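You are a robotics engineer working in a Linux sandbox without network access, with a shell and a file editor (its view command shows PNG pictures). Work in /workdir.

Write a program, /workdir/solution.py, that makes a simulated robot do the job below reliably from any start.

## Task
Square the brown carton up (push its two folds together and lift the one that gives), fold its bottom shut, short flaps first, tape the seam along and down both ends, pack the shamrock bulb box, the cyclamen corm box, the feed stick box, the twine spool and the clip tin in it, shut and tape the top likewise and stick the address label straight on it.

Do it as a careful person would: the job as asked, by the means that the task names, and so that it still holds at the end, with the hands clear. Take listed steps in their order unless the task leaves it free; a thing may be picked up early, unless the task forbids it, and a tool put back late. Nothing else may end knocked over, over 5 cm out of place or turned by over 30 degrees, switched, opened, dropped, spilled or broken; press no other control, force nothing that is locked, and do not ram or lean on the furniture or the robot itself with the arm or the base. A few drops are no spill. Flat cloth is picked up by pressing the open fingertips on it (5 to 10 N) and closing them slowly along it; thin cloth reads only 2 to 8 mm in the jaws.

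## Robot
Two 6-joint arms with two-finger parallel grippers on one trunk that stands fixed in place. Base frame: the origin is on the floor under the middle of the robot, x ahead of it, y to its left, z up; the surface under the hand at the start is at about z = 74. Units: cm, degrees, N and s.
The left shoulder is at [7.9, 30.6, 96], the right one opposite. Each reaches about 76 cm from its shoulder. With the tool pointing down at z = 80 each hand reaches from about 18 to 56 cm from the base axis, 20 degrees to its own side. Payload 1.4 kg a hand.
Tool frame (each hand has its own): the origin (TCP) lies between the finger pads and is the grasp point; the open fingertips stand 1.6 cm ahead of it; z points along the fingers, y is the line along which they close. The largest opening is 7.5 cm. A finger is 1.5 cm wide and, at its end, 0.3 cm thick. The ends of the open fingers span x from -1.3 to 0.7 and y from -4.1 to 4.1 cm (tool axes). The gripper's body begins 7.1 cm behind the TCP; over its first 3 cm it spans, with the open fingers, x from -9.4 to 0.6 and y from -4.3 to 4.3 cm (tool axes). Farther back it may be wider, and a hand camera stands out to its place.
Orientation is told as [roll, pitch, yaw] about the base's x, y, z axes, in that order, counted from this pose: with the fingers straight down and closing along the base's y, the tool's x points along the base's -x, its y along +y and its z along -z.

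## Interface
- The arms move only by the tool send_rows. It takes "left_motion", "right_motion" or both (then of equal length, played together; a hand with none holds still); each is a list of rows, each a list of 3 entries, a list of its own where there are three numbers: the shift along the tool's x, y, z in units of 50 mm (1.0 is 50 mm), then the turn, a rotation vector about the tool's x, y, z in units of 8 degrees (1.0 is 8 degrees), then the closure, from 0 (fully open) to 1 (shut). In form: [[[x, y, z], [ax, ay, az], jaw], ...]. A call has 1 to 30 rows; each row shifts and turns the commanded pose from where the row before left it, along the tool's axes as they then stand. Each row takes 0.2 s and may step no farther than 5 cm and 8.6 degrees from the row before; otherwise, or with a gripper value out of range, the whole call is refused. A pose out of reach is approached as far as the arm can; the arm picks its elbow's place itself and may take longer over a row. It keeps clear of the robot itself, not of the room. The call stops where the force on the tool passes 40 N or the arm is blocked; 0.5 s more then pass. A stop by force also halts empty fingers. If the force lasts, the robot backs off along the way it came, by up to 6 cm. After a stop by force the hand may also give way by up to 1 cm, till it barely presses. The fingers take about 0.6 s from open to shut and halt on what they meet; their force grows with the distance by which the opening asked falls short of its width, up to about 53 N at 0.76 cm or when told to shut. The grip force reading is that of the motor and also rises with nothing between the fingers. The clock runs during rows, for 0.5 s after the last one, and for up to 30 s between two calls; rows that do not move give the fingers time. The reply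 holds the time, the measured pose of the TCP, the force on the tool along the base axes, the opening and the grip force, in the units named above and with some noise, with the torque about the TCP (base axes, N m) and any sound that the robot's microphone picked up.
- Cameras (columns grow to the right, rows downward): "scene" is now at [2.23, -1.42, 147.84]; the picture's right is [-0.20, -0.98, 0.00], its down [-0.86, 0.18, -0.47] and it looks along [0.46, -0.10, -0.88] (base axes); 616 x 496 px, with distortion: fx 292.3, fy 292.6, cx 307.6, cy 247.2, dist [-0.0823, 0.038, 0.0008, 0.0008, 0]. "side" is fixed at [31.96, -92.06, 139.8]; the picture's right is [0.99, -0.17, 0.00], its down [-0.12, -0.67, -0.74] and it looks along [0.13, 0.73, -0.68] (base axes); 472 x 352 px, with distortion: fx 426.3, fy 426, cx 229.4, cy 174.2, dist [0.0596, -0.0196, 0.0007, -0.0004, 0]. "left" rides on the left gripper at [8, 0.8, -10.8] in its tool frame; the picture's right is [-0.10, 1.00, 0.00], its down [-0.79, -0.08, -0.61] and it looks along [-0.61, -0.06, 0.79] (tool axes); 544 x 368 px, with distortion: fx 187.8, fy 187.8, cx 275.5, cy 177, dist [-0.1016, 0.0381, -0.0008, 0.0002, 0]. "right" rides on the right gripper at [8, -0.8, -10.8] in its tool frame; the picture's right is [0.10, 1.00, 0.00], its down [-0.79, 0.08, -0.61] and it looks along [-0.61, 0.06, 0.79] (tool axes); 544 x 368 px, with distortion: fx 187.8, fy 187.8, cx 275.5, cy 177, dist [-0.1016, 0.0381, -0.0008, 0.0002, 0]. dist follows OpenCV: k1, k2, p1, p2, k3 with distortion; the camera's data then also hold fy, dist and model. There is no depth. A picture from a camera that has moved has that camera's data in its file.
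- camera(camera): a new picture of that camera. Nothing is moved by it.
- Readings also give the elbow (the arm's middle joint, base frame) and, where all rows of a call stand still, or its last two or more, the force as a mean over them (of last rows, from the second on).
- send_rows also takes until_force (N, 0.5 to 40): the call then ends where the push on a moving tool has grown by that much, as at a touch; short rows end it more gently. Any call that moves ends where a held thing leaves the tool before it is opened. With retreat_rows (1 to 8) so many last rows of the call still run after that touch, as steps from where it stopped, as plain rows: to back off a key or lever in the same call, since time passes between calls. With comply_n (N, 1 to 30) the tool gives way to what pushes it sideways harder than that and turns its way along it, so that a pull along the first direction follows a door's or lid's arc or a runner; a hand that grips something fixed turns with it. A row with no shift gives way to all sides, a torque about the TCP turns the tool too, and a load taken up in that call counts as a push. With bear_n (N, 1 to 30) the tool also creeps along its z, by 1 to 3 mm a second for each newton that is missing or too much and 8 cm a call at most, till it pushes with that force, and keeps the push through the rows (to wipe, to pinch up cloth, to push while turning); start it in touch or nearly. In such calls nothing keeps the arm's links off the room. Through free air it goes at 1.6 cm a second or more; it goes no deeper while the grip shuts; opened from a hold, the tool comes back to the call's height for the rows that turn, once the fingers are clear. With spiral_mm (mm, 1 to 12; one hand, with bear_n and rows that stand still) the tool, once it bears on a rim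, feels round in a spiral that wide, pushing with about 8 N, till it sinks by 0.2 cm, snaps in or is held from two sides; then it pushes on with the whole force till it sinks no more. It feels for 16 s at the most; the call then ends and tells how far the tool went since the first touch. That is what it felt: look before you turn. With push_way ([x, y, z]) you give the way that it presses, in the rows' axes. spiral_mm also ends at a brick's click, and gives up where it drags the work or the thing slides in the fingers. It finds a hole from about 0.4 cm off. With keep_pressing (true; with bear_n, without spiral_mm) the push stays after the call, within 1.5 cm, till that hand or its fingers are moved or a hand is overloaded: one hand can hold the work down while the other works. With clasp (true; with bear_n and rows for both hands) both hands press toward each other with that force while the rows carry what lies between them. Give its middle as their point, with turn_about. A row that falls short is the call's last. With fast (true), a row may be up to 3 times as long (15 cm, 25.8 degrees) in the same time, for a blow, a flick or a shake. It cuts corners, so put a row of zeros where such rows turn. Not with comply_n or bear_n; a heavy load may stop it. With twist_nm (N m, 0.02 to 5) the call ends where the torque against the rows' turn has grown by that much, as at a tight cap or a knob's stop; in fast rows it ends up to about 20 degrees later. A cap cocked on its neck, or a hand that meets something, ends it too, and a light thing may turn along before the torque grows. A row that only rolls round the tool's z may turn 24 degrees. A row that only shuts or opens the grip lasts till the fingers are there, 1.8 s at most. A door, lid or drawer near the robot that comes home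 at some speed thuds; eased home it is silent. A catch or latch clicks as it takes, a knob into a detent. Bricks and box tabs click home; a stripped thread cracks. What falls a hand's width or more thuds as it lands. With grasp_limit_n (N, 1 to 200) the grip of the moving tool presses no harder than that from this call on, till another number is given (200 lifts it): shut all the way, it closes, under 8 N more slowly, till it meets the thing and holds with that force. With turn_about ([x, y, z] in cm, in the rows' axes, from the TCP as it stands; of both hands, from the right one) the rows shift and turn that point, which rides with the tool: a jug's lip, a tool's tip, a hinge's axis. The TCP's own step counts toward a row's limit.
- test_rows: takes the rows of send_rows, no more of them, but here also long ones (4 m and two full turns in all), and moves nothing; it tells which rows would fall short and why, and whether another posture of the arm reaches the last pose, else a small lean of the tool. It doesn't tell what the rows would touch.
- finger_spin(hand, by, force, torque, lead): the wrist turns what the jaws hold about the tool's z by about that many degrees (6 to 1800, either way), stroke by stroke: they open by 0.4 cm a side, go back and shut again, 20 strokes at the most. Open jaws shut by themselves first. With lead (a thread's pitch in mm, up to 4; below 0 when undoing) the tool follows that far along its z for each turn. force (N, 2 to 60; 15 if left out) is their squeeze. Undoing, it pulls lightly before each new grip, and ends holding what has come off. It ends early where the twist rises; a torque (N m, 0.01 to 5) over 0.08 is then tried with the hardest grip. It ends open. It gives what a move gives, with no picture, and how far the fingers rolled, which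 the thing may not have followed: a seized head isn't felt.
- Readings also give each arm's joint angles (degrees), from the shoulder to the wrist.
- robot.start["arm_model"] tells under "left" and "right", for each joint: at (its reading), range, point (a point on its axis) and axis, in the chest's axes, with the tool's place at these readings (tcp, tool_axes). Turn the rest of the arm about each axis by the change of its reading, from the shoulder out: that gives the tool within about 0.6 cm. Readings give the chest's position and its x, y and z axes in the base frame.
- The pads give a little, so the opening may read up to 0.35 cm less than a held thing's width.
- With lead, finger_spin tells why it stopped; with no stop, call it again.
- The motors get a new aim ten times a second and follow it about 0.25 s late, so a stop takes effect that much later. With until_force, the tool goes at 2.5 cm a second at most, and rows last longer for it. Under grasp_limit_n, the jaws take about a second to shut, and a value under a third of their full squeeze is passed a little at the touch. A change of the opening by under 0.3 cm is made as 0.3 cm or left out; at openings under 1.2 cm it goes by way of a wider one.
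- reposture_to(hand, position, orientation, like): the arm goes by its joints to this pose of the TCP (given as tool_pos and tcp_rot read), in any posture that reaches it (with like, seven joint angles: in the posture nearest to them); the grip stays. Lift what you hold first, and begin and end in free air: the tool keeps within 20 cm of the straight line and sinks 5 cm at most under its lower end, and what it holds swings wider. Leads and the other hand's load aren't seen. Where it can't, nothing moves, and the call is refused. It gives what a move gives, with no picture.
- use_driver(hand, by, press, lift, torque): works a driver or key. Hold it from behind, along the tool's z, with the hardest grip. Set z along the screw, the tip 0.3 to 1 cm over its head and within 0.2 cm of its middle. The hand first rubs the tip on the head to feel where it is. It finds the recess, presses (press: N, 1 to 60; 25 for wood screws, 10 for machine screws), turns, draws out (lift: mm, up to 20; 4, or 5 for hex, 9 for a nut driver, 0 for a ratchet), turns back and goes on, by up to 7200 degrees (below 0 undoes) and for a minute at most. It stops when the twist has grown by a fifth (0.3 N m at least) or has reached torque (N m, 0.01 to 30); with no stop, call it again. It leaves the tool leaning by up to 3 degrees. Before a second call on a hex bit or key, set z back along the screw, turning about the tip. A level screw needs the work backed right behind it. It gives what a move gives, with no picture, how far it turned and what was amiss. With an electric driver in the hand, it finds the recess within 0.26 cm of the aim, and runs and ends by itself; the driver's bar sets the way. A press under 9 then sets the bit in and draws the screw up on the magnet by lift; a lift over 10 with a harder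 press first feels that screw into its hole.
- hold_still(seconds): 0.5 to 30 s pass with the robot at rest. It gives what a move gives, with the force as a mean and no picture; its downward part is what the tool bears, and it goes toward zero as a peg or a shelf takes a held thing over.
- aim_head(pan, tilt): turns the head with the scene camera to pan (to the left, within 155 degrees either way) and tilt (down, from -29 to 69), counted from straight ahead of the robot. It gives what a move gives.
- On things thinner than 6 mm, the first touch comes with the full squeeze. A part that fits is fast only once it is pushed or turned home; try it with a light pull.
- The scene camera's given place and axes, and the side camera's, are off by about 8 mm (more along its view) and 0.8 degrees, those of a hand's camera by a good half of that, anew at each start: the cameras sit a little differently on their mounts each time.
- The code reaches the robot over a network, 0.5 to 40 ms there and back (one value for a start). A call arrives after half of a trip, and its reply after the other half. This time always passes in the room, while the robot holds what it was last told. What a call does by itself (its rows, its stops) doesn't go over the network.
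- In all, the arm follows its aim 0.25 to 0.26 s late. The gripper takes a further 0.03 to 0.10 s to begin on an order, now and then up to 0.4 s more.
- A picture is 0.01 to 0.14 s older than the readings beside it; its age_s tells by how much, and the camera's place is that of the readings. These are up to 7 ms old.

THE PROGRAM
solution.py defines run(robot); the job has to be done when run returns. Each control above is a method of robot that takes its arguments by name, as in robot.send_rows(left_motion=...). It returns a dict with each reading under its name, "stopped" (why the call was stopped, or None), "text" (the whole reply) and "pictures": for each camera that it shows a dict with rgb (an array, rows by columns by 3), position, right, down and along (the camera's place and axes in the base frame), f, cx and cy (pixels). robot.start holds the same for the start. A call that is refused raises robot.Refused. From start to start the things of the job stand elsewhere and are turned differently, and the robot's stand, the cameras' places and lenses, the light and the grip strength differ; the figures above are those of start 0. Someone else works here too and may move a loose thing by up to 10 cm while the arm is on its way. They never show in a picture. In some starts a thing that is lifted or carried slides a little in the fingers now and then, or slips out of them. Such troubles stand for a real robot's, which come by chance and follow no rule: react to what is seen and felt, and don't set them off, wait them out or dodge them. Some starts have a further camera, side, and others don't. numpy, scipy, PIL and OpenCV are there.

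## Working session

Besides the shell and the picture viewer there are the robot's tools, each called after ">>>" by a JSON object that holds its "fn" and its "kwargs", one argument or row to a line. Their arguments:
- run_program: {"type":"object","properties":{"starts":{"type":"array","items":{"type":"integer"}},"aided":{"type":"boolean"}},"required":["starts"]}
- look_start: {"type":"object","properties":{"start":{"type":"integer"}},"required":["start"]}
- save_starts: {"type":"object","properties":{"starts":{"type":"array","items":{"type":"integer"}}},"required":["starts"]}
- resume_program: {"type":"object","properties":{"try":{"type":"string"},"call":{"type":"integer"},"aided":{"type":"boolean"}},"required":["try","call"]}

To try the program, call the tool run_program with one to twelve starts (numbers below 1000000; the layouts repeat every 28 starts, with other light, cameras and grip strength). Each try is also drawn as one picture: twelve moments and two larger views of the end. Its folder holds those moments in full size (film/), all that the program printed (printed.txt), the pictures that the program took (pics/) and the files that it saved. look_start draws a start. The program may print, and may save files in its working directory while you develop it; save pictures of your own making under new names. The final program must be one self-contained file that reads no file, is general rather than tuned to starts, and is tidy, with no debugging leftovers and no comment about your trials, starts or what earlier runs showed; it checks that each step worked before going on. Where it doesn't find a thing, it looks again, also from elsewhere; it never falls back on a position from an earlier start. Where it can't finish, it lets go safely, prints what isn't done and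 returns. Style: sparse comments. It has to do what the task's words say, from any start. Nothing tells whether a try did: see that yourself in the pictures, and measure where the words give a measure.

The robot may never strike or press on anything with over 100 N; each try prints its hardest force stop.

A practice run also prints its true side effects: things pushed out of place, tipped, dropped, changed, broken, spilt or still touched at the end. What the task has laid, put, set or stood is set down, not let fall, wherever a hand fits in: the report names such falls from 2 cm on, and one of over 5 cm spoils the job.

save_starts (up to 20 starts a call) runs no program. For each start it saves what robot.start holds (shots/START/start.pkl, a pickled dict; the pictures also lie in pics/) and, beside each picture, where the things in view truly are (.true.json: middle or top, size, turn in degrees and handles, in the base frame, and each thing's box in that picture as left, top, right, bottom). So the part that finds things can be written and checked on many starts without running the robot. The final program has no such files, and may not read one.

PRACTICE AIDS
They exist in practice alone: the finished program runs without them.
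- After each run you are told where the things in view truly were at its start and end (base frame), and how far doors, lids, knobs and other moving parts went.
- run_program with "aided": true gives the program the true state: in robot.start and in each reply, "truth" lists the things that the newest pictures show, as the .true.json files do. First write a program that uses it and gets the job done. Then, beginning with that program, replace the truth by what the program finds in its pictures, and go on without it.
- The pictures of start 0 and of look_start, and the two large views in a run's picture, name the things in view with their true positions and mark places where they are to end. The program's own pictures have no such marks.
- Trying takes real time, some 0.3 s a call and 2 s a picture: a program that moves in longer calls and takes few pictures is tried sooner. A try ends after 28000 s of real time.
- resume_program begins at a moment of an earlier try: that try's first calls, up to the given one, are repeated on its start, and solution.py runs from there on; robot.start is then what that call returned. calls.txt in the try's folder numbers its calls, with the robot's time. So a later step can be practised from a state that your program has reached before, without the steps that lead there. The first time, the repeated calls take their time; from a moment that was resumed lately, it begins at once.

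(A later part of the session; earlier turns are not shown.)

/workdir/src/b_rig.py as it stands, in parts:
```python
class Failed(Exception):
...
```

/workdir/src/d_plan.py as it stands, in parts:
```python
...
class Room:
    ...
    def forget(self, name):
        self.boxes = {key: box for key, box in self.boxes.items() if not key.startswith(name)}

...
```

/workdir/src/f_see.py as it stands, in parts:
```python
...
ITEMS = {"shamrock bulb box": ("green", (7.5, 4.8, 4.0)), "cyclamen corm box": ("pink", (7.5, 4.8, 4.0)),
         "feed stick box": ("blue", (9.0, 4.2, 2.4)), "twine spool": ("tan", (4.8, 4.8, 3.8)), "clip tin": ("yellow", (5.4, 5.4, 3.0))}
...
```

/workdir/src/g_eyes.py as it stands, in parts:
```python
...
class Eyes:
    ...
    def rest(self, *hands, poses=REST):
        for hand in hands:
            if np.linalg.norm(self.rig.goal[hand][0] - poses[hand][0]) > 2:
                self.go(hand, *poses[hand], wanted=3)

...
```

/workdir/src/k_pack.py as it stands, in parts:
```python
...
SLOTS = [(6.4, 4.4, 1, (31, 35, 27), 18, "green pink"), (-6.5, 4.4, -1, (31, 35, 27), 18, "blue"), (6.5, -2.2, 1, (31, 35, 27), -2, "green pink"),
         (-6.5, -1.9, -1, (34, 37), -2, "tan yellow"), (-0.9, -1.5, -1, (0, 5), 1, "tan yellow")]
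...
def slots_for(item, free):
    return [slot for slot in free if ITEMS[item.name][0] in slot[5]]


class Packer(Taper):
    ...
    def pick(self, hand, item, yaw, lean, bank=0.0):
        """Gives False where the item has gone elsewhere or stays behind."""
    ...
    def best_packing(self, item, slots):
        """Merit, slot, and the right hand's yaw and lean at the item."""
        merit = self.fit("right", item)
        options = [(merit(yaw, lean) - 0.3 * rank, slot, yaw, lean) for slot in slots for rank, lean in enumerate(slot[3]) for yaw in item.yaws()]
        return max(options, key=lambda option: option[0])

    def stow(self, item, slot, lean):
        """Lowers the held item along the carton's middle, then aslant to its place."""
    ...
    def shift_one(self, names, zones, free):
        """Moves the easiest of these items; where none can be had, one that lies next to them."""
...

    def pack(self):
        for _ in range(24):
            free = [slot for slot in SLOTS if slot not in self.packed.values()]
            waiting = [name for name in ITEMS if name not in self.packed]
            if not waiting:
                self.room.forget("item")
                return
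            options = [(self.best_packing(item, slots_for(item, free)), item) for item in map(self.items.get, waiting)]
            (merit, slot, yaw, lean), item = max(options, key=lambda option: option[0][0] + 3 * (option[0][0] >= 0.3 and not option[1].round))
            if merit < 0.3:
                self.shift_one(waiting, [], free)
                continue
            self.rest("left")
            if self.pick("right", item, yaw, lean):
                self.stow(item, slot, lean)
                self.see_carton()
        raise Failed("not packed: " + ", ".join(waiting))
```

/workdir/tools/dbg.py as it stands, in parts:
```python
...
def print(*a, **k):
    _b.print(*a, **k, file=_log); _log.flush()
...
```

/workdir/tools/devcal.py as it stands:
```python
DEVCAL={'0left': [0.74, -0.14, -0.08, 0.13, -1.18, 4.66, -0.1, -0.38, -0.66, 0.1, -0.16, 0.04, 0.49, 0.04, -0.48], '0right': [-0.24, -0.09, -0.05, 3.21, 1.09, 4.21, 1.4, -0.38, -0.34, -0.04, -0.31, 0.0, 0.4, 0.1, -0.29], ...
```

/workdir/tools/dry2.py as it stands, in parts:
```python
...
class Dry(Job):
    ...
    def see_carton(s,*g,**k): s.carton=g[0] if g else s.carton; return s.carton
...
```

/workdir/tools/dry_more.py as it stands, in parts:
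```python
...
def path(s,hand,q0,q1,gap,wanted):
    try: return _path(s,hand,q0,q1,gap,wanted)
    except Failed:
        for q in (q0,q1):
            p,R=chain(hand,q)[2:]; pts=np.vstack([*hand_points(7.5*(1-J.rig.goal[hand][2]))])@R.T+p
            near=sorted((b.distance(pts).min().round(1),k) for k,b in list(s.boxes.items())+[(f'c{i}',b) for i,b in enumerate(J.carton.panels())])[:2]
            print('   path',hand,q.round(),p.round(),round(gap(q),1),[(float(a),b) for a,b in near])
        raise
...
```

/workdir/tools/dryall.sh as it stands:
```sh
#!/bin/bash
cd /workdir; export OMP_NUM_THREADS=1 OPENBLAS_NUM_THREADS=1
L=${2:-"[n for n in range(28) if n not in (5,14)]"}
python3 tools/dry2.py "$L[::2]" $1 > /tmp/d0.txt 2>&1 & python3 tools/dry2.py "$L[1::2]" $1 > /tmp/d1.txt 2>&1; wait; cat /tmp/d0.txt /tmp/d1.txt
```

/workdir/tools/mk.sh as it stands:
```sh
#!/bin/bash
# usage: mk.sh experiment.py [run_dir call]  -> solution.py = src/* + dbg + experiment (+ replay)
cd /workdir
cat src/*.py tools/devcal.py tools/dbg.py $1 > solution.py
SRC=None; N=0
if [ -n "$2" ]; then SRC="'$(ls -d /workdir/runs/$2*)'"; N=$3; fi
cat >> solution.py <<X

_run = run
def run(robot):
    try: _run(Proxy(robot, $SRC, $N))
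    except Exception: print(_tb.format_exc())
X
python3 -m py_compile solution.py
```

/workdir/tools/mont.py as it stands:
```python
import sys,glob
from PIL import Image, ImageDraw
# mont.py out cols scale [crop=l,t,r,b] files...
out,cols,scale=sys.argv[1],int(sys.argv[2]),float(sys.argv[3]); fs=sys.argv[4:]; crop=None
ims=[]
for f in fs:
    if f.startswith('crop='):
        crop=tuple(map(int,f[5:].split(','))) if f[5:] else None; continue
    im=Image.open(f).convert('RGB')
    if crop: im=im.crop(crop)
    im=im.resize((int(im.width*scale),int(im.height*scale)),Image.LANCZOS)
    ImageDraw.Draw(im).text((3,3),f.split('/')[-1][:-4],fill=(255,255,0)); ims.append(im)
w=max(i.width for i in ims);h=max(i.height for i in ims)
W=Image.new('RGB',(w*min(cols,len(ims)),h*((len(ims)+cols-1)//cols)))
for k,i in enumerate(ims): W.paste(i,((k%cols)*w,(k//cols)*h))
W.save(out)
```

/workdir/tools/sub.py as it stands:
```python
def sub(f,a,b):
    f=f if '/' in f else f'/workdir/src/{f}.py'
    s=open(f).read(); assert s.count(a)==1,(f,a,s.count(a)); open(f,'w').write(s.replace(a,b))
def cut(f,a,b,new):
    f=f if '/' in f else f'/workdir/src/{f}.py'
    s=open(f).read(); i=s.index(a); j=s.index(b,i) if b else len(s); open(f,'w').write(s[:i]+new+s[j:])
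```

```bash
cd /workdir && cat src/f_see.py
```

```text
def sample(image, pixels):
    pixels = np.asarray(pixels, np.float32)
    return cv2.remap(np.asarray(image, np.float32), pixels[..., 0], pixels[..., 1], cv2.INTER_LINEAR)


def prism(middle, radius, height, sides=16):
    ring = np.array([heading(a) for a in np.arange(sides) * 360 / sides]) * radius
    return np.vstack([middle + ring + Z * height / 2, middle + ring - Z * height / 2])


def hulls(cam, solids, z):
    """For each convex solid, its outline on the plane and the numbers of the corners that make it."""
    first = 0
    for solid in solids:
        flat = cam.cast(solid, z)[:, :2]
        order = cv2.convexHull(flat.astype(np.float32), returnPoints=False).ravel()
        yield flat[order], order + first
        first += len(solid)


def outline(cam, solids, step):
    """Points on the solids' common outline, as weights of their corners, with their pixels and outward normals."""
    corners = np.vstack(solids)
    shapes = list(hulls(cam, solids, TABLE))
    weights, outs = [], []
    for flat, order in shapes:
        for a, b, edge in zip(order, np.roll(order, -1), np.roll(flat, -1, 0) - flat):
            shares = np.arange(0.5, np.linalg.norm(corners[a] - corners[b]) / step + 0.2)
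            part = np.zeros((len(shares), len(corners)))
            part[:, b] = shares / max(len(shares), 1)
            part[:, a] = 1 - part[:, b]
            weights.append(part)
            outs.append(np.tile(unit([edge[1], -edge[0], 1e-9]), (len(shares), 1)))
    weights, outs = np.vstack(weights), np.vstack(outs)
    points = cam.cast(weights @ corners, TABLE)
    free = (points - cam.pos) @ cam.R[:, 2] > 3
    for flat, _ in shapes:
        edges, to = np.roll(flat, -1, 0) - flat, (points + outs * 0.3)[:, None, :2] - flat
        free &= (edges[:, 0] * to[..., 1] - edges[:, 1] * to[..., 0]).min(1) < 0
    pixels = cam.project(points)
    along = cam.project(points + np.cross(Z, outs) * 0.1) - pixels
    normals = along[:, ::-1] * (-1, 1) / (np.linalg.norm(along, axis=1, keepdims=True) + 1e-9)
    free &= ((pixels > 5) & (pixels < np.array(cam.rgb.shape[1::-1]) - 6)).all(1)
    return weights[free], pixels[free], normals[free]


def borders(cam, solids, inside, outside, reach, step):
    """Finds the step from one colour to the other within some pixels of the outline."""
    weights, pixels, normals = outline(cam, solids, step)
    if not len(pixels):
        return weights, pixels, normals, 0
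    span = np.arange(-reach - 5, reach + 5.1, 0.5)
    lines = pixels[:, None] + normals[:, None] * span[:, None]
    kernel = np.r_[np.ones(6), np.zeros(9)][None] / 6
    match = np.minimum(cv2.filter2D(sample(inside, lines), -1, kernel), cv2.filter2D(sample(outside, lines), -1, kernel[:, ::-1]))
    match *= np.abs(span) <= reach
    blend = cv2.filter2D(sample(outside, lines) - sample(inside, lines), -1, np.sign(np.arange(-4.0, 5))[None]) / 8
    rows, at = np.arange(len(pixels)), np.argmax((match > 0.7) * (2 + blend - 0.4 * np.abs(span) / reach), 1)
    found = match[rows, at] > 0.7
    colours = sample(cam.smooth, lines)[rows[:, None], np.clip(at[:, None] + np.arange(-6, 7), 0, len(span) - 1)]
    before, after = colours[:, :2].mean(1, keepdims=True), colours[:, -2:].mean(1, keepdims=True)
    shares = ((colours - after) * (before - after)).sum(2) / (((before - after) ** 2).sum(2) + 1e-6)
    offsets = span[at] + 0.5 * (np.clip(shares[:, 2:-2], 0, 1).sum(1) - 4.5)
    return weights[found], (pixels + normals * offsets[:, None])[found], normals[found], len(pixels)


def misses(cam, solids, border):
    weights, pixels, normals, _ = border
    return ((cam.project(weights @ np.vstack(solids)) - pixels) * normals).sum(1)


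def refine(cams, shape, guess, inside, spread, reaches=(5, 3, 2), step=0.5, outside=("table",)):
    """Fits the shape's values to its borders with the ground. Gives them, their deviations and the share of the outline seen."""
    values, spread = np.array(guess, float), np.array(spread, float)
    masks = [(cam.mask(*inside) & ~own_hand(cam), cam.mask(*outside) & ~cam.mask(*inside)) for cam in cams]
    for reach in reaches:
        found = [borders(cam, shape(values), *pair, reach, step) for cam, pair in zip(cams, masks)]
        for scale in (0.5 * reach, 0.25 * reach):
            trials = [shape(values + change) for change in np.vstack([0 * spread, np.diag(spread) * 0.002])]
            r, *moved = (np.concatenate([misses(cam, solids, border) for cam, border in zip(cams, found)]) for solids in trials)
            J = (np.array(moved) - r).T / 0.002
            weights = 0.5 / (1 + (r / scale) ** 2) ** 2
            cover = np.linalg.inv((J.T * weights) @ J + np.eye(len(values)))
            values = values - spread * (cover @ ((J.T * weights) @ r + (values - guess) / spread))
    return values, spread * np.sqrt(np.diag(cover)), (np.abs(r) < 1.2).sum() / max(1, sum(border[3] for border in found))


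def plan_view(cam, image, middle, half, z, cell):
    """The image as a map of the level plane: rows along x, columns along y."""
    steps = np.arange(-round(half / cell), round(half / cell) + 1) * cell
    points = np.stack(np.broadcast_arrays(middle[0] + steps[:, None], middle[1] + steps, z), -1)
    return sample(image, cam.project(points)) * ((points - cam.pos) @ cam.R[:, 2] > 3)


def search(cam, shape, guess, score, reach, turns, cell=0.4, rim=1.6):
    """The place (x, y, yaw) near the guess where the shape best covers what scores high and is rimmed by what scores low."""
    best = (-np.inf,)
    z = np.vstack(shape(guess))[:, 2].mean()
    size = np.linalg.norm(cam.cast(np.vstack(shape(guess)), z)[:, :2] - guess[:2], axis=1).max() + rim + 1
    seen, count = plan_view(cam, score, guess, size + reach, z, cell), round(size / cell)
    for yaw in guess[2] + np.asarray(turns):
        body = np.zeros((2 * count + 1,) * 2, np.uint8)
        for flat, _ in hulls(cam, shape(vec(*guess[:2], yaw)), z):
            cv2.fillConvexPoly(body, np.int32(((flat - guess[:2]) / cell + count)[:, ::-1] * 16), 1, shift=4)
        around = cv2.dilate(body, cv2.getStructuringElement(cv2.MORPH_ELLIPSE, (2 * round(rim / cell) + 1,) * 2)) - body
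        fits = cv2.matchTemplate(seen, np.float32(body / body.sum() - around / around.sum()), cv2.TM_CCORR)
        at = np.unravel_index(fits.argmax(), fits.shape)
        best = max(best, (fits.max(), *(guess[:2] + (np.array(at) - len(fits) // 2) * cell), yaw))
    return np.array(best[1:]), best[0]


def flat_carton(place):
    """The four panels of the folded tube, flaps and all; the place is that of the wall on the table."""
    ex, ey = heading(place[2]), heading(place[2] + 90)
    panels = ((-11.7, 0, 12.3, 0, 13.7), (12.3, 0, 29.2, 0.6, 13.3), (-11.7, 0.35, 5.3, 0.95, 13.3), (5.3, 0.95, 29.2, 0.95, 13.7))
    return [np.array([vec(*place[:2], TABLE + z + up) + ex * s + ey * w for s, z in (p[:2], p[2:4]) for w in (-p[4], p[4]) for up in (0, CARD)])
            for p in panels]


def table_box(front, left, thick=2.35):
    return Box((front + 35, left - 60, TABLE - thick / 2), np.eye(3), (70, 120, thick))


def own_hand(cam):
    """The part of a hand camera's picture that the hand may fill."""
    mask = np.zeros(cam.rgb.shape[:2], np.uint8)
    if cam.name in HANDS:
        p, R = cam.reading
        fingers, body = hand_points(round(cam.opening, 1))
        seen = (cam.pos, cam.R)
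        cam.pos, cam.R = cam.given
        for part in (*np.split(fingers, 2), body[body[:, 0] < 1]):
            cv2.fillConvexPoly(mask, cv2.convexHull(np.int32(cam.project(part @ R.T + p))), 1)
        cam.pos, cam.R = seen
    return cv2.dilate(mask, np.ones((21, 21))) > 0


ARM_SPREAD = vec(0.8, 0.25, 0.25, 2.5, 2.5, 2.5, 1.0, 1.0, 0.5, 0.4, 0.4, 0.4, 0.4, 0.4, 0.4)
HEAD_SPREAD = vec(0.7, 0.7, 0.7, 0.8, 0.8, 1.2)


def calibrate(rig, cams, table, flat, reaches):
    """Fits the errors of the head and the arms to the outlines of the table and the flat carton in all pictures."""
    parts = {"scene": slice(5, 11), "left": slice(11, 26), "right": slice(26, 41)}
    spread = np.r_[np.full(5, 20.0), HEAD_SPREAD, ARM_SPREAD, ARM_SPREAD]
    mean = np.r_[table, flat, np.zeros(36)]
    values = np.r_[table, flat, rig.head_error, rig.arms["left"].errors, rig.arms["right"].errors]
    masks = []
    for cam in cams:
        green, card, free = cam.mask("table"), cam.mask("card"), ~own_hand(cam)
        masks.append([(green, ~green & ~card & free), (card, green)])

    def shapes(v):
        return [table_box(*v[:2]).corners()], flat_carton(v[2:5])

    def residuals(cam, found, v):
        rig.place(cam, v[parts[cam.name]])
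        return np.concatenate([misses(cam, solids, border) for solids, border in zip(shapes(v), found)])

    for reach in reaches:
        found = [[borders(rig.place(cam, values[parts[cam.name]]), solids, *pair, reach, step)
                  for solids, pair, step in zip(shapes(values), pairs, (2, 1))] for cam, pairs in zip(cams, masks)]
        for scale in reach * vec(0.8, 0.4, 0.2):
            normal, slope = np.diag(spread ** -2.0), (values - mean) / spread ** 2
            for cam, border in zip(cams, found):
                used = np.r_[0:5, parts[cam.name]]
                r = residuals(cam, border, values)
                J = np.column_stack([residuals(cam, border, values + step) - r for step in np.eye(41)[used] * 0.01]) / 0.01
                weights = 1 / (1 + (r / scale) ** 2) ** 2 / (1 + scale ** 2)
                # No picture counts for more than the arm's play allows.
                play = J[:, -6:] * 0.1
                W = np.diag(weights) - (play.T * weights).T @ np.linalg.solve(np.eye(6) + (play.T * weights) @ play, play.T * weights)
                normal[np.ix_(used, used)] += J.T @ W @ J
                slope[used] += J.T @ W @ r
            values = values - np.linalg.solve(normal, slope)
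    rig.head_error = values[parts["scene"]]
    for h in HANDS:
        rig.arms[h].errors = values[parts[h]]
        rig.sync(h)
    for cam in cams:
        rig.place(cam)
    return values[:2], values[2:5]


def find_table(cam):
    """The x of the table's front edge and the y of its left one."""
    score = np.float32(cam.mask("table"))
    return search(cam, lambda place: [table_box(*(place[:2] + (-35, 60))).corners()], vec(62, -22, 0), score, 25, [0], 0.5, 4)[0][:2] + (-35, 60)


def find_flat(cam):
    score = np.float32(cam.mask("card")) - cam.mask("table")
    place, fit = search(cam, flat_carton, vec(45, -20, -90), score, 24, np.arange(-45, 46, 3), 0.6, 2.4)
    return place if fit > 1.1 else None


ITEMS = {"shamrock bulb box": ("green", (7.5, 4.8, 4.0)), "cyclamen corm box": ("pink", (7.5, 4.8, 4.0)),
         "feed stick box": ("blue", (9.0, 4.2, 2.4)), "twine spool": ("tan", (4.8, 4.8, 3.8)), "clip tin": ("yellow", (5.4, 5.4, 3.0))}
LABEL = vec(11.4, 7.6, 0.02)
ROLLER = vec(14.15, -5.05, 0)


def covered(cam, solids, grow=0):
    """The pixels that the solids fill."""
    mask = np.zeros(cam.rgb.shape[:2], np.uint8)
    for flat, _ in hulls(cam, solids, TABLE):
        rim = edge_points(np.c_[flat, np.full(len(flat), TABLE)], True, 2)
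        cv2.fillPoly(mask, [np.int32(np.clip(cam.project(rim), -2000, 2000) * 16)], 1, shift=4)
    return cv2.dilate(mask, np.ones((2 * grow + 1,) * 2)) > 0


def arms_in_view(rig, cam):
    solids = []
    for hand in set(HANDS) - {cam.name}:
        p, R = rig.pose(hand)
        fingers, body = hand_points(round(rig.opening(hand), 1))
        solids += [part @ R.T + p for part in (*np.split(fingers, 2), body)]
        balls = [prism(middle, radius, 1.5 * radius, 8) for middle, radius in zip(*arm_balls(hand, rig.arms[hand].joints(p, R)))]
        solids += [np.vstack(pair) for pair in zip(balls, balls[1:])]
    return covered(cam, [solid for solid in solids if solid[:, 2].max() < cam.pos[2] - 3], 1)


def locate(cam, shapes, guess, reach, turns, colours, others=(), ignore=None, least=0.6, cell=0.4):
    """Looks for a thing of these colours on the table. Gives its place and the number of the shape that fits best, or None twice."""
    free = ~own_hand(cam) if ignore is None else ~own_hand(cam) & ~ignore
    rough = np.float32((cam.mask(*colours) - 0.3 * cam.mask("table")) * free)
    score = rough + np.float32(0.7 * cam.mask(*others, *colours) * free)
    best = (0, None, None)
    for number, shape in enumerate(shapes):
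        place, _ = search(cam, shape, np.array(guess, float), rough, reach, turns, cell * 1.5)
        place, fit = search(cam, shape, vec(*place[:2], guess[2]), score, 3.5, turns, cell)
        scale = cam.K[0, 0] / np.linalg.norm(cam.pos - vec(*place[:2], TABLE))
        place, _, seen = refine([cam], shape, place, colours + others, (1.5, 1.5, 10), [reach for reach in (15, 8, 4) if reach < 2.2 * scale] + [3, 2])
        body = covered(cam, shape(place))
        filled = (cam.mask(*colours) & body & free).sum() / max(1, (body & free).sum())
        if seen > 0.2 and filled > least and seen + fit - 0.05 * number > best[0]:
            best = (seen + fit - 0.05 * number, place, number)
    return best[1:]


def item_shape(size):
    length, width, height = size
    if length == width:
        solid = prism(0 * Z, length / 2, height)
    elif length == height:
        solid = prism(0 * Z, length / 2, width) @ turn(X, 90)
    else:
        solid = Box(0 * Z, np.eye(3), size).corners()
    return lambda place: [solid @ turn(Z, place[2]).T + vec(*place[:2], TABLE + height / 2)]


def find_item(cam, name, near, reach, ignore=None, tumbled=False):
    """One that has tumbled may lie on its side."""
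    colour, (a, b, c) = ITEMS[name]
    sizes = [(a, b, c), (a, c, b)][:1 + tumbled]
    turns = [0] if a == b and not tumbled else np.arange(-90, 90, 7.5)
    colours = ("green", "sheen") if colour == "green" and cam.name in HANDS else (colour,)
    others, least = (("white", "printed"), 0.12) if colour == "green" else (("white",), 0.3)
    place, face = locate(cam, map(item_shape, sizes), vec(*near[:2], 0), reach, turns, colours, others, ignore, least)
    return None if place is None else Item(name, vec(*place[:2], TABLE + sizes[face][2] / 2), place[2], sizes[face])


def gun_solids(middle, axes):
    """The handle, the roll, the tape from there to the roller, and the side plate."""
    handle = Box((-8.8, -1.65, 0), np.eye(3), (13.1, 2.3, 3.3)).corners()
    nose = np.vstack([prism(ROLLER, 1.25, 4.8, 12), prism(vec(7, 4.8, 0), 0.1, 4.8, 3)])
    plate = np.vstack([prism(ROLLER - Z * 2.7, 1.25, 0.4, 12), prism(vec(-1.5, -1.65, -2.7), 2.2, 0.4, 8)])
    return [part @ axes.T + middle for part in (handle, prism(vec(3.9, 1, 0), 5.25, 4.8, 24), nose, plate)]


def lying_gun(place):
    return vec(*place[:2], TABLE + 2.9), turn(Z, place[2])


def find_gun(cam, near, reach, ignore=None):
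    """From close above, only a part of the gun shows, so it has to lie about as expected."""
    most = 30 if cam.name in HANDS and reach < 20 else 180
    return locate(cam, [lambda place: gun_solids(*lying_gun(place))[:2]], near, reach, np.arange(-most, most + 1, 5), ("red", "tape"), ("warm",), ignore, 0.4)[0]


def find_roller(cam, middle, axes):
    """The roller of the gun that is held about so, or None."""
    def gun(v):
        return middle + axes @ v[:3], axes @ from_rotvec(vec(0, *v[3:]))

    colours, ground = ("warm", "card", "tape"), ("table", "white", "grey")
    score = cv2.GaussianBlur(np.float32(cam.mask(*colours)) - cam.mask(*ground), (0, 0), 1)
    points = np.vstack(gun_solids(middle, axes)[1:])
    aside = max(np.arange(-3, 3.1, 0.5), key=lambda t: sample(score, cam.project(points + axes[:, 2] * t)[None]).sum() - abs(t))
    values, _, seen = refine([cam], lambda v: gun_solids(*gun(v))[1:], (1, 0, aside, 0, 0), colours, (0.8, 0.6, 2, 4, 3), (8, 5, 3, 2), 0.3, ground)
    place, turned = gun(values)
    return place + turned @ ROLLER if seen > 0.3 else None


def feeder_boxes(place, under=0.0):
    """The place is that of the label, which points away from the robot."""
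    top, axes = vec(*place[:2], TABLE + 7.5), turn(Z, place[2])
    return {"feeder": Box(top + axes @ vec(2.85, 0, -3.75), axes, (10.7, 11.8, 7.5)), "feeder label": Box(top - Z * under / 2, axes, LABEL + Z * under)}


def feeder_shape(place):
    return [box.corners() for box in feeder_boxes(place).values()]


def find_feeder(cam, near, reach, ignore=None):
    return locate(cam, [feeder_shape], near, reach, np.arange(-45, 46, 5), ("grey", "white"), (), ignore)[0]


def label_strip(pinch, way, dip, droop):
    """The label as it hangs from the fingertips, in four flat pieces."""
    ahead, across = heading(way), heading(way + 90) * LABEL[1] / 2
    dips = dip + droop * vec(0, 0.55, 0.9, 1)
    steps = vec(1.8, 3.2, 3.2, 3.2)[:, None] * (np.outer(cos(dips), ahead) - np.outer(sin(dips), Z))
    joints = pinch - steps[0] + np.cumsum(np.vstack([0 * Z, steps]), 0)
    return [np.array([a + across, a - across, b + across, b - across]) for a, b in zip(joints, joints[1:])]


def find_label(cam, pinch, way, dip=0.0, droop=0.0):
    """The point 1.8 cm from the label's near end, and its direction; None where it is not seen."""
    def shape(v):
        return label_strip(vec(*v[:2], pinch[2]), v[2], dip, v[3])

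    ground = ("table", "card", "tape")
    score = np.float32(cam.mask("white")) - 0.5 * cam.mask(*ground)
    place, fit = search(cam, lambda p: shape(np.r_[p, droop]), vec(*pinch[:2], way), score, 2.5, np.arange(-24, 25, 4), 0.25, 1.0)
    values, _, seen = refine([cam], shape, np.r_[place, droop], ("white",), (1, 1, 8, droop / 4 + 1e-3), (4, 3, 2), 0.3, ground)
    return (vec(*values[:2], pinch[2]), values[2]) if fit > 0.5 and seen > 0.3 else None


def poster_box(place):
    axes = turn(Z, place[2]) @ turn(Y, 27)
    return Box(vec(*place[:2], TABLE) + axes @ vec(0.2, 0, 14.85), axes, (0.4, 42, 29.7))


def find_poster(cam, table):
    def shape(place):
        return [poster_box(place).corners()]

    score = np.float32(cam.mask("white")) - cam.mask("table")
    place, _ = search(cam, shape, vec(table[0] + 45, table[1] - 60, 0), score, 20, np.arange(-24, 25, 3), 0.6)
    return refine([cam], shape, place, ("grey", "white"), (2, 2, 4))[0]


def mislit(cam, carton):
    """The share of the carton that looks wrong: only what faces up is bright, and tape lies along the seam. It tells like outlines apart."""
    panels = carton.panels()
    pixels = 2 * np.argwhere((cam.mask("card", "tape") & covered(cam, [box.corners() for box in panels]))[::2, ::2])
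    if not len(pixels):
        return 1.0
    rays, depths = cam.rays(pixels[:, ::-1]), []
    for box in panels:
        start, ways = (cam.pos - box.middle) @ box.axes, rays @ box.axes
        far = -start[2] / ways[:, 2]
        depths.append(np.where((np.abs(start + ways * far[:, None])[:, :2] < box.half[:2] + 0.3).all(1), far, 1e3))
    ups = np.array([box.axes[2, 2] for box in panels])[np.argmin(depths, 0)]
    aside = np.abs((cam.pos + rays * np.min(depths, 0)[:, None] - carton.middle) @ carton.axes[:, 1])
    light, tape = cam.tone[(*pixels.T, 2)], cam.mask("tape")[tuple(pixels.T)]
    return np.where(tape, 2 * (aside > 4.5), ((ups > 0.7) & (light < -0.1)) | ((ups < 0.3) & (light > 0.05))).mean()


def track(cam, guess, reach, turns, shear):
    """The carton on the table near the guess, the share of its outline that is seen, and the share that the picture denies."""
    def carton(v):
        return guess.but(middle=vec(*v[:2], 0), axes=turn(Z, v[2]) @ guess.axes, shear=max(guess.shear + v[3], 1.0)).on_table()

    def shape(v):
        return [box.corners() for box in carton(v).panels()]

    card, table = cam.mask("card", "tape"), cam.mask("table")
    angles = np.linspace(-turns, turns, 2 * round(turns / 3) + 1)
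    place, _ = search(cam, lambda p: shape(np.r_[p, 0]), vec(*guess.middle[:2], 0), np.float32(card) - table, reach, angles)
    values, _, seen = refine([cam], shape, np.r_[place, 0], ("card", "tape"), (2, 2, 6, shear + 1e-3), (10, 6, 3, 2), 0.7)
    _, pixels, normals = outline(cam, shape(values), 0.7)
    inner, outer = (pixels[:, None] + normals[:, None] * side * np.arange(3, 9)[:, None] for side in (-1, 1))
    body = covered(cam, shape(values))
    wrong = (sample(table & body, inner).min(1) > 0.5) | (sample(card & ~body, outer).min(1) > 0.5)
    return carton(values), seen, wrong.mean()
```

```bash
cd /workdir; cat tools/dry2.py; wc -l tools/dry.py tools/dry_more.py; awk 'length>140' src/*.py | wc -l; awk 'length>130' src/*.py | wc -l; python3 -c "import black" ; python3 -c "import pyflakes"; python3 -c "import pycodestyle"
```

```text
"""Kinematic dry run of the whole job with ideal perception: dry2.py layouts [-v] [upto step]"""
import sys,time,traceback
exec(open('/workdir/tools/vis.py').read())
TB=pickle.load(open('/workdir/tools/tables.pkl','rb'))
GUNS={1:(53.9,-45,-4),2:(61,-69,-14),9:(50,-55,7),13:(50,-69,10),20:(47,-73,29),23:(49,-53,29),4:(50,-49,10),5:(50,-49,10),14:(50,-49,10)}
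import os
if os.path.exists('/workdir/tools/guns.txt'): GUNS.update({int(l.split()[0]):tuple(map(float,l.split()[1:4])) for l in open('/workdir/tools/guns.txt')})
V='-v' in sys.argv
class Fake:
    def __init__(s,start): s.start=dict(start); s.at={}; s.rows=0; s.calls=0
    def send_rows(s,**k):
        r=dict(J.rig.last); r.update(stopped=None,text=''); s.calls+=1
        for h in HANDS:
            if h+'_motion' in k:
                p,R=s.at.get(h) or J.rig.cmd[h]; p=p.copy()
                for d,w,j in k[h+'_motion']:
                    p=p+R@np.array(d)*5; R=R@from_rotvec(np.array(w)*8)
                s.at[h]=(p,R); r[h+'_tool_pos']=p; r[h+'_tcp_rot']=to_rpy(R); r[h+'_opening']=max(7.5*(1-j),J.width if j==1 else 0); n=len(k[h+'_motion'])
        s.rows+=n; return r
    def hold_still(s,seconds): return J.rig.last
    def aim_head(s,pan,tilt): return J.rig.last
def where():
    return '/'.join([f.name for f in traceback.extract_stack() if f.filename=='<string>' and f.name not in ('must','follow','travel','stroke','approach','roll','go','<genexpr>','<listcomp>','play')][-2:])
def flag(kind,v):
    k=(STEP,where(),kind); FL[k]=max(FL.get(k,0),v)
class Dry(Job):
    width=0
    def survey(s):
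        L=layout(N); tb=TB[N][0].copy(); tb[1]={12:30,27:35}.get(N,tb[1]); s.table=tb=np.round(tb/5)*5; fl=true_flat(N); s.carton=lying_carton(fl,heading(fl[2]),2)
        po=poster_box(TB[N][1] if N in (1,2,9,13,20,23) else vec(tb[0]+43,tb[1]-60,0))
        s.room.boxes={"table":table_box(*tb,8),"poster":Box(po.middle+po.axes[:,0],po.axes,po.half*2+(3,2,2))}
        t=L['address label']; s.feeder=vec(*t['centre'][:2],t['yaw']+90); s.room.boxes.update(feeder_boxes(s.feeder,7.5))
        g=vec(*fl[:2],0)+heading(fl[2])*43+heading(fl[2]+90)*5
        s.gun=vec(*GUNS.get(N,(min(g[0],60),g[1],np.clip(fl[2]+100,-15,29)))); s.room.boxes.update(gun_boxes(s.gun))
        for k in ITEMS: s.note(Item(k,L[k]['centre'],L[k]['yaw'],ITEMS[k][1]))
        s.rest(*HANDS,poses=ASIDE)
    def seek(s,name,*a): s.width=ITEMS[name][1][1] if name in ITEMS else 2.3
    def see_gun(s,*a): return True
    def see_carton(s,*g,**k): s.carton=g[0] if g else s.carton; return s.carton
    def relay(s,item,*a):
        Job.relay(s,item,*a); NOTE.append(f"{item.name[:2]}>{s.items[item.name].middle[0]:.0f},{s.items[item.name].middle[1]:.0f}")
exec(open('/workdir/tools/dry_more.py').read())
Rig.look=lambda s,n:None
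_stroke=Room.stroke
def stroke(s,hand,*a,**k):
    r=_stroke(s,hand,*a,**k)
    if s.cost>CT and 'opening_place' not in where() and 'drag' not in where(): flag('cost'+hand[0],s.cost)
    return r
Room.stroke=stroke; CT=12
_play=Rig.play
def play(s,tracks,options):
    for h,t in tracks.items():
        for p,R,j,push in t[::2]+t[-1:]:
            c=s.arms[h].command(p,R,push); r=reachable(h,*c,push[1]); e=np.linalg.norm(rotvec(c[1].T@r[1]))+5*np.linalg.norm(c[0]+c[1]@push[1]-r[0]-r[1]@push[1])
            if e>4: flag('reach'+h[0],e)
            pts=np.vstack([*hand_points(round(max(7.5*(1-j),0),1)),J.room.held[h]])@R.T+p
            for k,b in J.room.boxes.items():
                d=b.distance(pts).min()
                if d<0.1 and k!='table' and not (k.startswith('gun') and 'gun' in where()) and not (k.startswith('feeder l') and 'label' in where()) and not (k.startswith('item') and (where().endswith('drag') or np.linalg.norm((b.middle-p)[:2])<2.5 or where().endswith(('stow','stow/release')))): flag('hit'+h[0]+' '+k.replace('item ','')[:8],0.3-d)
    return _play(s,tracks,options)
Rig.play=play
upto=int(sys.argv[2]) if len(sys.argv)>2 and sys.argv[2].isdigit() else 99
for N in eval(sys.argv[1]):
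    fake=Fake(pickle.load(open(f'/workdir/shots/{N}/start.pkl','rb'))); J=Dry(fake); FL={}; NOTE=[]; t0=time.time(); err=''
    try:
        for STEP,(name,f) in enumerate(J.steps()[:upto]): f(); NOTE+=['|'] if STEP==1 else []
    except Exception as e: err=f'FAIL {STEP} {e} '+'/'.join(f.name for f in traceback.extract_tb(e.__traceback__)[1:]) if isinstance(e,Failed) else traceback.format_exc()
    print(f"{N}: r{J.roll_spot} s{J.spot} p{J.pack_spot} {' '.join(NOTE)} {time.time()-t0:.0f}s",err)
    if FL: print('    ','; '.join(f"{k[0]}:{k[1]} {k[2]} {v:.{1 if v<5 else 0}f}" for k,v in FL.items()),flush=True)
  33 tools/dry.py
  64 tools/dry_more.py
  97 total
32
75Traceback (most recent call last):
  File "<string>", line 1, in <module>
    import black
ModuleNotFoundError: No module named 'black'
Traceback (most recent call last):
  File "<string>", line 1, in <module>
    import pyflakes
ModuleNotFoundError: No module named 'pyflakes'
Traceback (most recent call last):
  File "<string>", line 1, in <module>
    import pycodestyle
ModuleNotFoundError: No module named 'pycodestyle'
```

```bash
cd /workdir && python3 tools/mont.py v/a.png 1 4 crop=215,70,420,240 $(ls runs/116_start33/pics/*scene.png | tail -1)
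```

```text
(no output)
```

View /workdir/v/a.png

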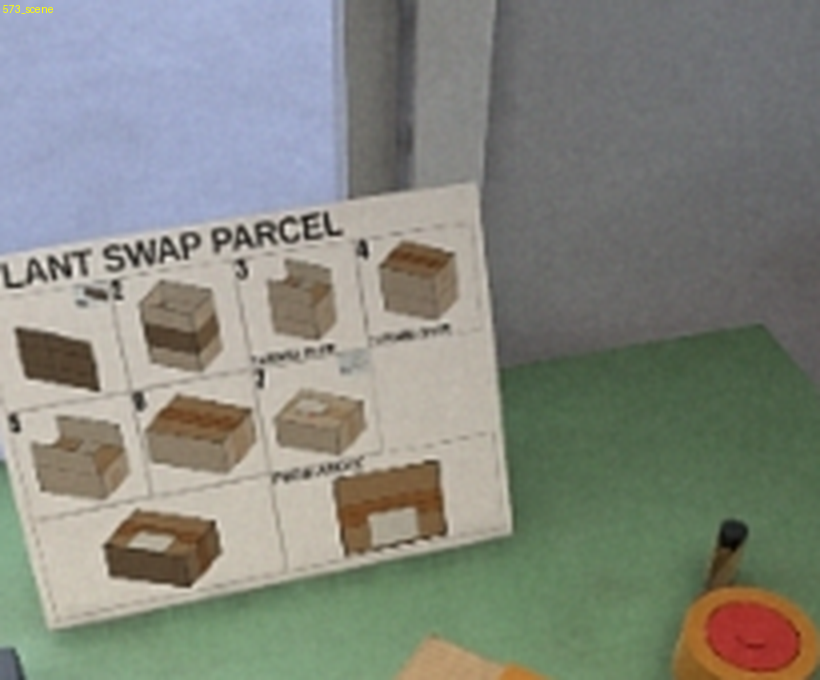

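```bash
cd /workdir && python3 - <<'X'
import sys; sys.path.insert(0,'tools')
from sub import *
cut('k_pack','    def pack(self):',None,'''    def pack_item(self, name):
        for _ in range(8):
            if name in self.packed:
                return
            item, free = self.items[name], [slot for slot in SLOTS if slot not in self.packed.values()]
            merit, slot, yaw, lean = self.best_packing(item, slots_for(item, free))
            if merit < 0.3:
                self.shift_one([name], [], free)
                continue
            self.rest("left")
            if self.pick("right", item, yaw, lean):
                self.stow(item, slot, lean)
                self.see_carton()
        raise Failed(f"the {name} is not packed")

    def pack(self):
        for name in ITEMS:
            self.pack_item(name)
        self.room.forget("item")
''')
X
cat tools/dry_more.py | head -70; sed -i 's/for STEP,(name,f) in enumerate(J.steps()\[:upto\]): f(); NOTE+=\[.|.\] if STEP==1 else \[\]/for STEP,(name,f) in enumerate(J.steps()[:upto]): f(); NOTE+=["|"] if STEP in (1,5) else []/' tools/dry2.py; (tools/dryall.sh 7 "list(range(28))" > /tmp/dry_order.txt 2>&1 &) ; sleep 560; grep -v "^  " /tmp/d0.txt /tmp/d1.txt -h | cut -c1-250
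```

```text
import warnings; warnings.simplefilter('ignore')
_path=Room.path
def path(s,hand,q0,q1,gap,wanted):
    try: return _path(s,hand,q0,q1,gap,wanted)
    except Failed:
        for q in (q0,q1):
            p,R=chain(hand,q)[2:]; pts=np.vstack([*hand_points(7.5*(1-J.rig.goal[hand][2]))])@R.T+p
            near=sorted((b.distance(pts).min().round(1),k) for k,b in list(s.boxes.items())+[(f'c{i}',b) for i,b in enumerate(J.carton.panels())])[:2]
            print('   path',hand,q.round(),p.round(),round(gap(q),1),[(float(a),b) for a,b in near])
        raise
Room.path=path

def slide(s,there): NOTE.append(f"slide{(there.middle-s.carton.middle)[:2].round()}{bearing(there.axes[:,0])-bearing(s.carton.axes[:,0]):.0f}"); Job.slide(s,there)
Dry.slide=slide

def drag(s,item):
    r=Job.drag(s,item); NOTE.append(f"drag-{item.name[:2]}{(s.items[item.name].middle-item.middle)[:2].round()}" if r else f"nodrag-{item.name[:2]}"); return r
Dry.drag=drag

def DBG(*a): NOTE.append(str(np.round(a,1)))

def _ot(s,flat,left,right,hover):
    s.must({"left":[left],"right":[(right[0][0]+flat.axes[:,0]*3,)]+right[1:]}); s.must({"right":[(right[3][0]+flat.axes[:,0]*4,right[3][1],1,NO_PUSH)]}); NOTE.append(f"[r{to_rpy(right[0][1])[2]:.0f} l{to_rpy(left[1])[2]:.0f}]")
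Dry.crack=_ot

def _st(s,near,angles,free=()): return s.see_carton(lying_carton(near.wall(0)[0],near.axes[:,0],angles[0]))
Dry.roller_height=lambda s:-1
def _la(s,hand,name,see,near): s.width=ITEMS[name][1][1] if name in ITEMS else 2.3
Dry.look_again=_la
Dry.see_tube=_st
_tf=Job.take_flap
def _take_flap(s,i,pose): s.width=0.35; _tf(s,i,pose)
Dry.take_flap=_take_flap
_carry=Job.carry
def _c(s,place,way,roll=0,lift=1.2):
    s.width=0; _carry(s,place,way,roll,lift); NOTE.append('R' if roll else 'd')
Dry.carry=_c
def _stand_see(s,*g,**k):
    s.carton=g[0] if g else s.carton; return s.carton
_pose=Rig.pose
Rig.pose=lambda s,h: tuple(s.goal[h][:2]) if h in s.goal and not isinstance(s.goal[h],tuple) and s.last is not s.robot.start else _pose(s,h)

def find_label(cam,pinch,way,*a): return pinch,way
_roll=Job.roll
def _r(s,steps,brace=None): _roll(s,steps,brace); return 'rip'*5+('snap' if steps[-1][1]==4 else '')
Dry.roll=_r

Fake.Refused=RuntimeError

def top_view(zones,name):
    W=np.full((520,800,3),255,np.uint8); px=lambda p:(int((50-p[1])*6),int((95-p[0])*6))
    def rect(b,col,th=1): cv2.polylines(W,[np.array([px(p) for p in cv2.convexHull(np.float32(b.corners()[:,:2]))[:,0]])],True,col,th)
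    for k,b in J.room.boxes.items(): rect(b,(0,0,0),2); cv2.putText(W,k.replace('item ','')[:4],px(b.middle),0,.4,(0,0,0))
    for b in J.carton.panels(): rect(b,(0,90,160))
    for z in zones: rect(z,(0,0,255))
    for y in (30,-30): cv2.circle(W,px((6,y)),4,(0,0,0),-1)
    cv2.imwrite(name,W)
_relay=Dry.relay
def _rl(s,item,zones,slots):
    try: return _relay(s,item,zones,slots)
    except Failed: top_view(zones,f'/workdir/v/top{N}.png'); raise
Dry.relay=_rl

def find_roller(cam,middle,axes): return middle+axes@ROLLER
0: r[ 47. -25.] s[ 43.5 -17. ] p[ 41. -17.] tw>33,10 fe>38,2 cy>36,20 [r-59 l1] | d R d d d R cy>36,20 R d | sh>43,12 nodrag-fe tw>33,17 fe>36,4 cl>36,2 33s 
2: r[ 52. -24.] s[ 45. -17.] p[ 43. -17.] cy>40,4 tw>38,14 fe>48,14 [r-67 l18] | d R d d d R cy>40,24 fe>48,14 R d | sh>40,4 cy>40,4 cl>40,4 35s 
4: r[ 47. -17.] s[ 43.5 -17. ] p[ 41. -17.] cl>36,34 fe>36,24 [r-61 l50] | d R d d d R R d | sh>36,4 cy>36,4 tw>33,4 cl>36,4 38s 
6: r[ 44. -24.] s[ 43.5 -24. ] p[ 41. -23.] cy>30,14 slide[-3. -0.]-17 [r-58 l2] | d R d d d R fe>43,-3 tw>28,-6 R d | sh>36,4 fe>33,2 cl>30,-3 38s 
8: r[ 47. -17.] s[ 43.5 -17. ] p[ 41. -17.] fe>48,17 tw>33,7 slide[-13.   3.]-31 [r-68 l-8] | d R d d d R R d | sh>43,7 cy>36,17 cl>36,4 41s 
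10: r[ 44. -23.] s[ 43.5 -24. ] p[ 41. -27.] cl>30,22 sh>40,22 fe>50,14 drag-cy[-5. -0.] cy>58,24 slide[-2.  3.]17 [r-69 l42] | d R d d d R R d | cy>30,-6 cl>30,-8 49s 
12: r[ 52. -18.] s[ 45. -17.] p[ 43. -17.] sh>40,27 cy>50,4 [r-59 l1] | d R d d d R cl>66,22 R d | sh>40,7 drag-cy[-5. -0.] cy>40,4 fe>40,4 tw>38,4 cl>40,4 42s 
14: r[ 47. -17.] s[ 43.5 -17. ] p[ 41. -17.] cy>56,30 drag-fe[-5.  0.] fe>36,42 [r-61 l50] | d R d d d R R d | sh>36,4 cy>36,4 fe>36,4 tw>33,4 cl>36,4 39s 
16: r[ 44. -18.] s[ 43.5 -19. ] p[ 41. -26.] cy>30,32 fe>53,22 [r-60 l50] | d R d d d R R d | sh>30,-3 cy>33,-6 fe>30,-6 cl>30,-8 35s 
18: r[ 52. -17.] s[ 45. -17.] p[ 43. -17.] sh>40,20 cy>53,17 slide[-2. -0.]-12 [r-58 l52] | d R d d d R R d | cy>40,4 fe>40,4 tw>38,4 cl>40,4 44s 
20: r[ 44. -28.] s[ 41. -28.] p[ 41. -28.] sh>30,-0 cy>30,12 slide[-3. -1.]-21 [r-59 l27] | d R d d d R R d | drag-cl[-4.  3.] cl>30,-10 38s 
22: r[ 44. -23.] s[ 43.5 -24. ] p[ 41. -28.] sh>30,24 drag-cy[-5. -0.] cy>43,27 [r-60 l50] | d R d d d R R d | cy>30,-6 fe>30,-3 cl>30,-10 38s 
24: r[ 44. -21.] s[ 43.5 -20. ] p[ 41. -28.] cy>26,30 [r-62 l23] | d R d d d R R d | fe>26,-3 cl>28,-8 35s 
26: r[ 44. -17.] s[ 43.5 -17. ] p[ 41. -21.] sh>30,24 fe>30,37 [r-60 l50] | d R d d d R R d | cy>30,2 fe>33,-0 tw>28,-0 cl>30,-0 44s 
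1: r[ 44. -17.] s[ 43.5 -17. ] p[ 41. -17.] cy>30,27 slide[-3. -0.]9 [r-68 l17] | d R d d d R R d | sh>30,4 fe>30,4 drag-tw[-1.  8.] tw>28,2 cl>30,4 34s 
3: r[ 52. -19.] s[ 45. -17.] p[ 43. -17.] cy>40,7 [r-58 l2] | d R d d d R R d | sh>40,20 cy>40,4 drag-fe[-5.  0.] fe>40,4 tw>38,4 cl>40,4 35s 
5: r[ 47. -17.] s[ 43.5 -17. ] p[ 41. -17.] sh>46,42 cl>58,27 [r-61 l50] | d R d d d R R d | sh>36,4 cy>36,4 fe>36,4 tw>33,4 cl>36,4 38s 
7: r[ 52. -18.] s[ 45. -17.] p[ 43. -17.] fe>40,32 cy>56,17 [r-60 l50] | d R d d d R R d | sh>40,4 drag-cy[-4. -3.] cy>40,4 fe>40,4 tw>38,4 cl>40,4 36s 
9: r[ 44. -17.] s[ 43.5 -17. ] p[ 41. -21.] sh>30,14 fe>40,12 slide[-2.  4.]-15 [r-60 l2] | d R d d d fe>36,4 R R d | cy>30,17 tw>28,-0 cl>30,-0 36s 
11: r[ 47. -17.] s[ 43.5 -17. ] p[ 41. -23.] sh>36,30 drag-cy[-5.  0.] cy>53,32 slide[-7.  4.]-19 [r-68 l57] | d R d d d R R d | sh>36,-0 cy>36,-0 fe>36,-0 cl>36,-3 41s 
13: r[ 47. -27.] s[ 41. -17.] p[ 41. -25.] tw>33,2 sh>36,12 slide[-8.  0.]0 [r-70 l40] | d R d d d R R d | nodrag-cy fe>46,-3 drag-cy[-11.   4.] cy>36,12 cl>36,-3 40s 
15: r[ 47. -17.] s[ 43.5 -17. ] p[ 41. -17.] sh>48,24 cl>50,34 slide[-0.  3.]24 [r-58 l52] | d R d d d R R d | sh>36,4 cy>36,4 fe>36,4 tw>33,4 cl>36,4 44s 
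17: r[ 44. -22.] s[ 43.5 -23. ] p[ 41. -22.] slide[-3. -1.]-23 [r-58 l2] | d R d d d R R d | drag-cy[-5. -0.] cy>30,-0 tw>28,-3 cl>30,-0 34s 
19: r[ 47. -17.] s[ 43.5 -17. ] p[ 41. -17.] tw>33,2 cy>36,12 [r-79 l46] | d R d d d R R d | sh>46,7 fe>36,12 cl>36,4 36s 
21: r[ 47. -17.] s[ 43.5 -17. ] p[ 41. -17.] fe>36,10 tw>33,20 sh>36,30 slide[-6.  4.]13 [r-48 l17] | d R d d d R fe>43,20 R d | sh>36,4 cy>36,4 cl>36,2 49s 
23: r[ 44. -17.] s[ 43.5 -17. ] p[ 41. -17.] cy>30,22 fe>40,22 slide[-3. -0.]-17 [r-58 l2] | d R d d d R R d | sh>30,4 tw>28,2 cl>30,4 38s 
25: r[ 47. -18.] s[ 43.5 -17. ] p[ 41. -17.] cl>36,14 drag-sh[-4. -3.] sh>48,17 slide[-3.  3.]-18 [r-58 l67] | d R d d d R R d | nodrag-cy tw>33,4 drag-cy[-15.   5.] cy>48,17 fe>46,17 49s 
27: r[ 52. -17.] s[ 45. -17.] p[ 43. -17.] sh>40,30 [r-59 l51] | d R d d d R R d | sh>40,4 drag-cy[-5.  0.] cy>40,4 fe>40,4 tw>38,4 cl>40,4 39s 
```

```bash
cd /workdir && cat /tmp/d0.txt /tmp/d1.txt | python3 -c "
import sys,re
n=None
for l in sys.stdin:
    if not l.startswith(' '): n=l.split(':')[0]; 
    else:
        f=[x.strip() for x in l.split(';') if x.strip().startswith('6:')]
        if f: print(n,'; '.join(f)[:260])
"
```

```text
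16 6:relay/rest reachr 4.0
13 6:pack_item/pick reachr 7
```

```bash
cd /workdir && cp -r src old/src22 && tools/mk.sh exp/job.py && echo ok
```

```text
ok
```

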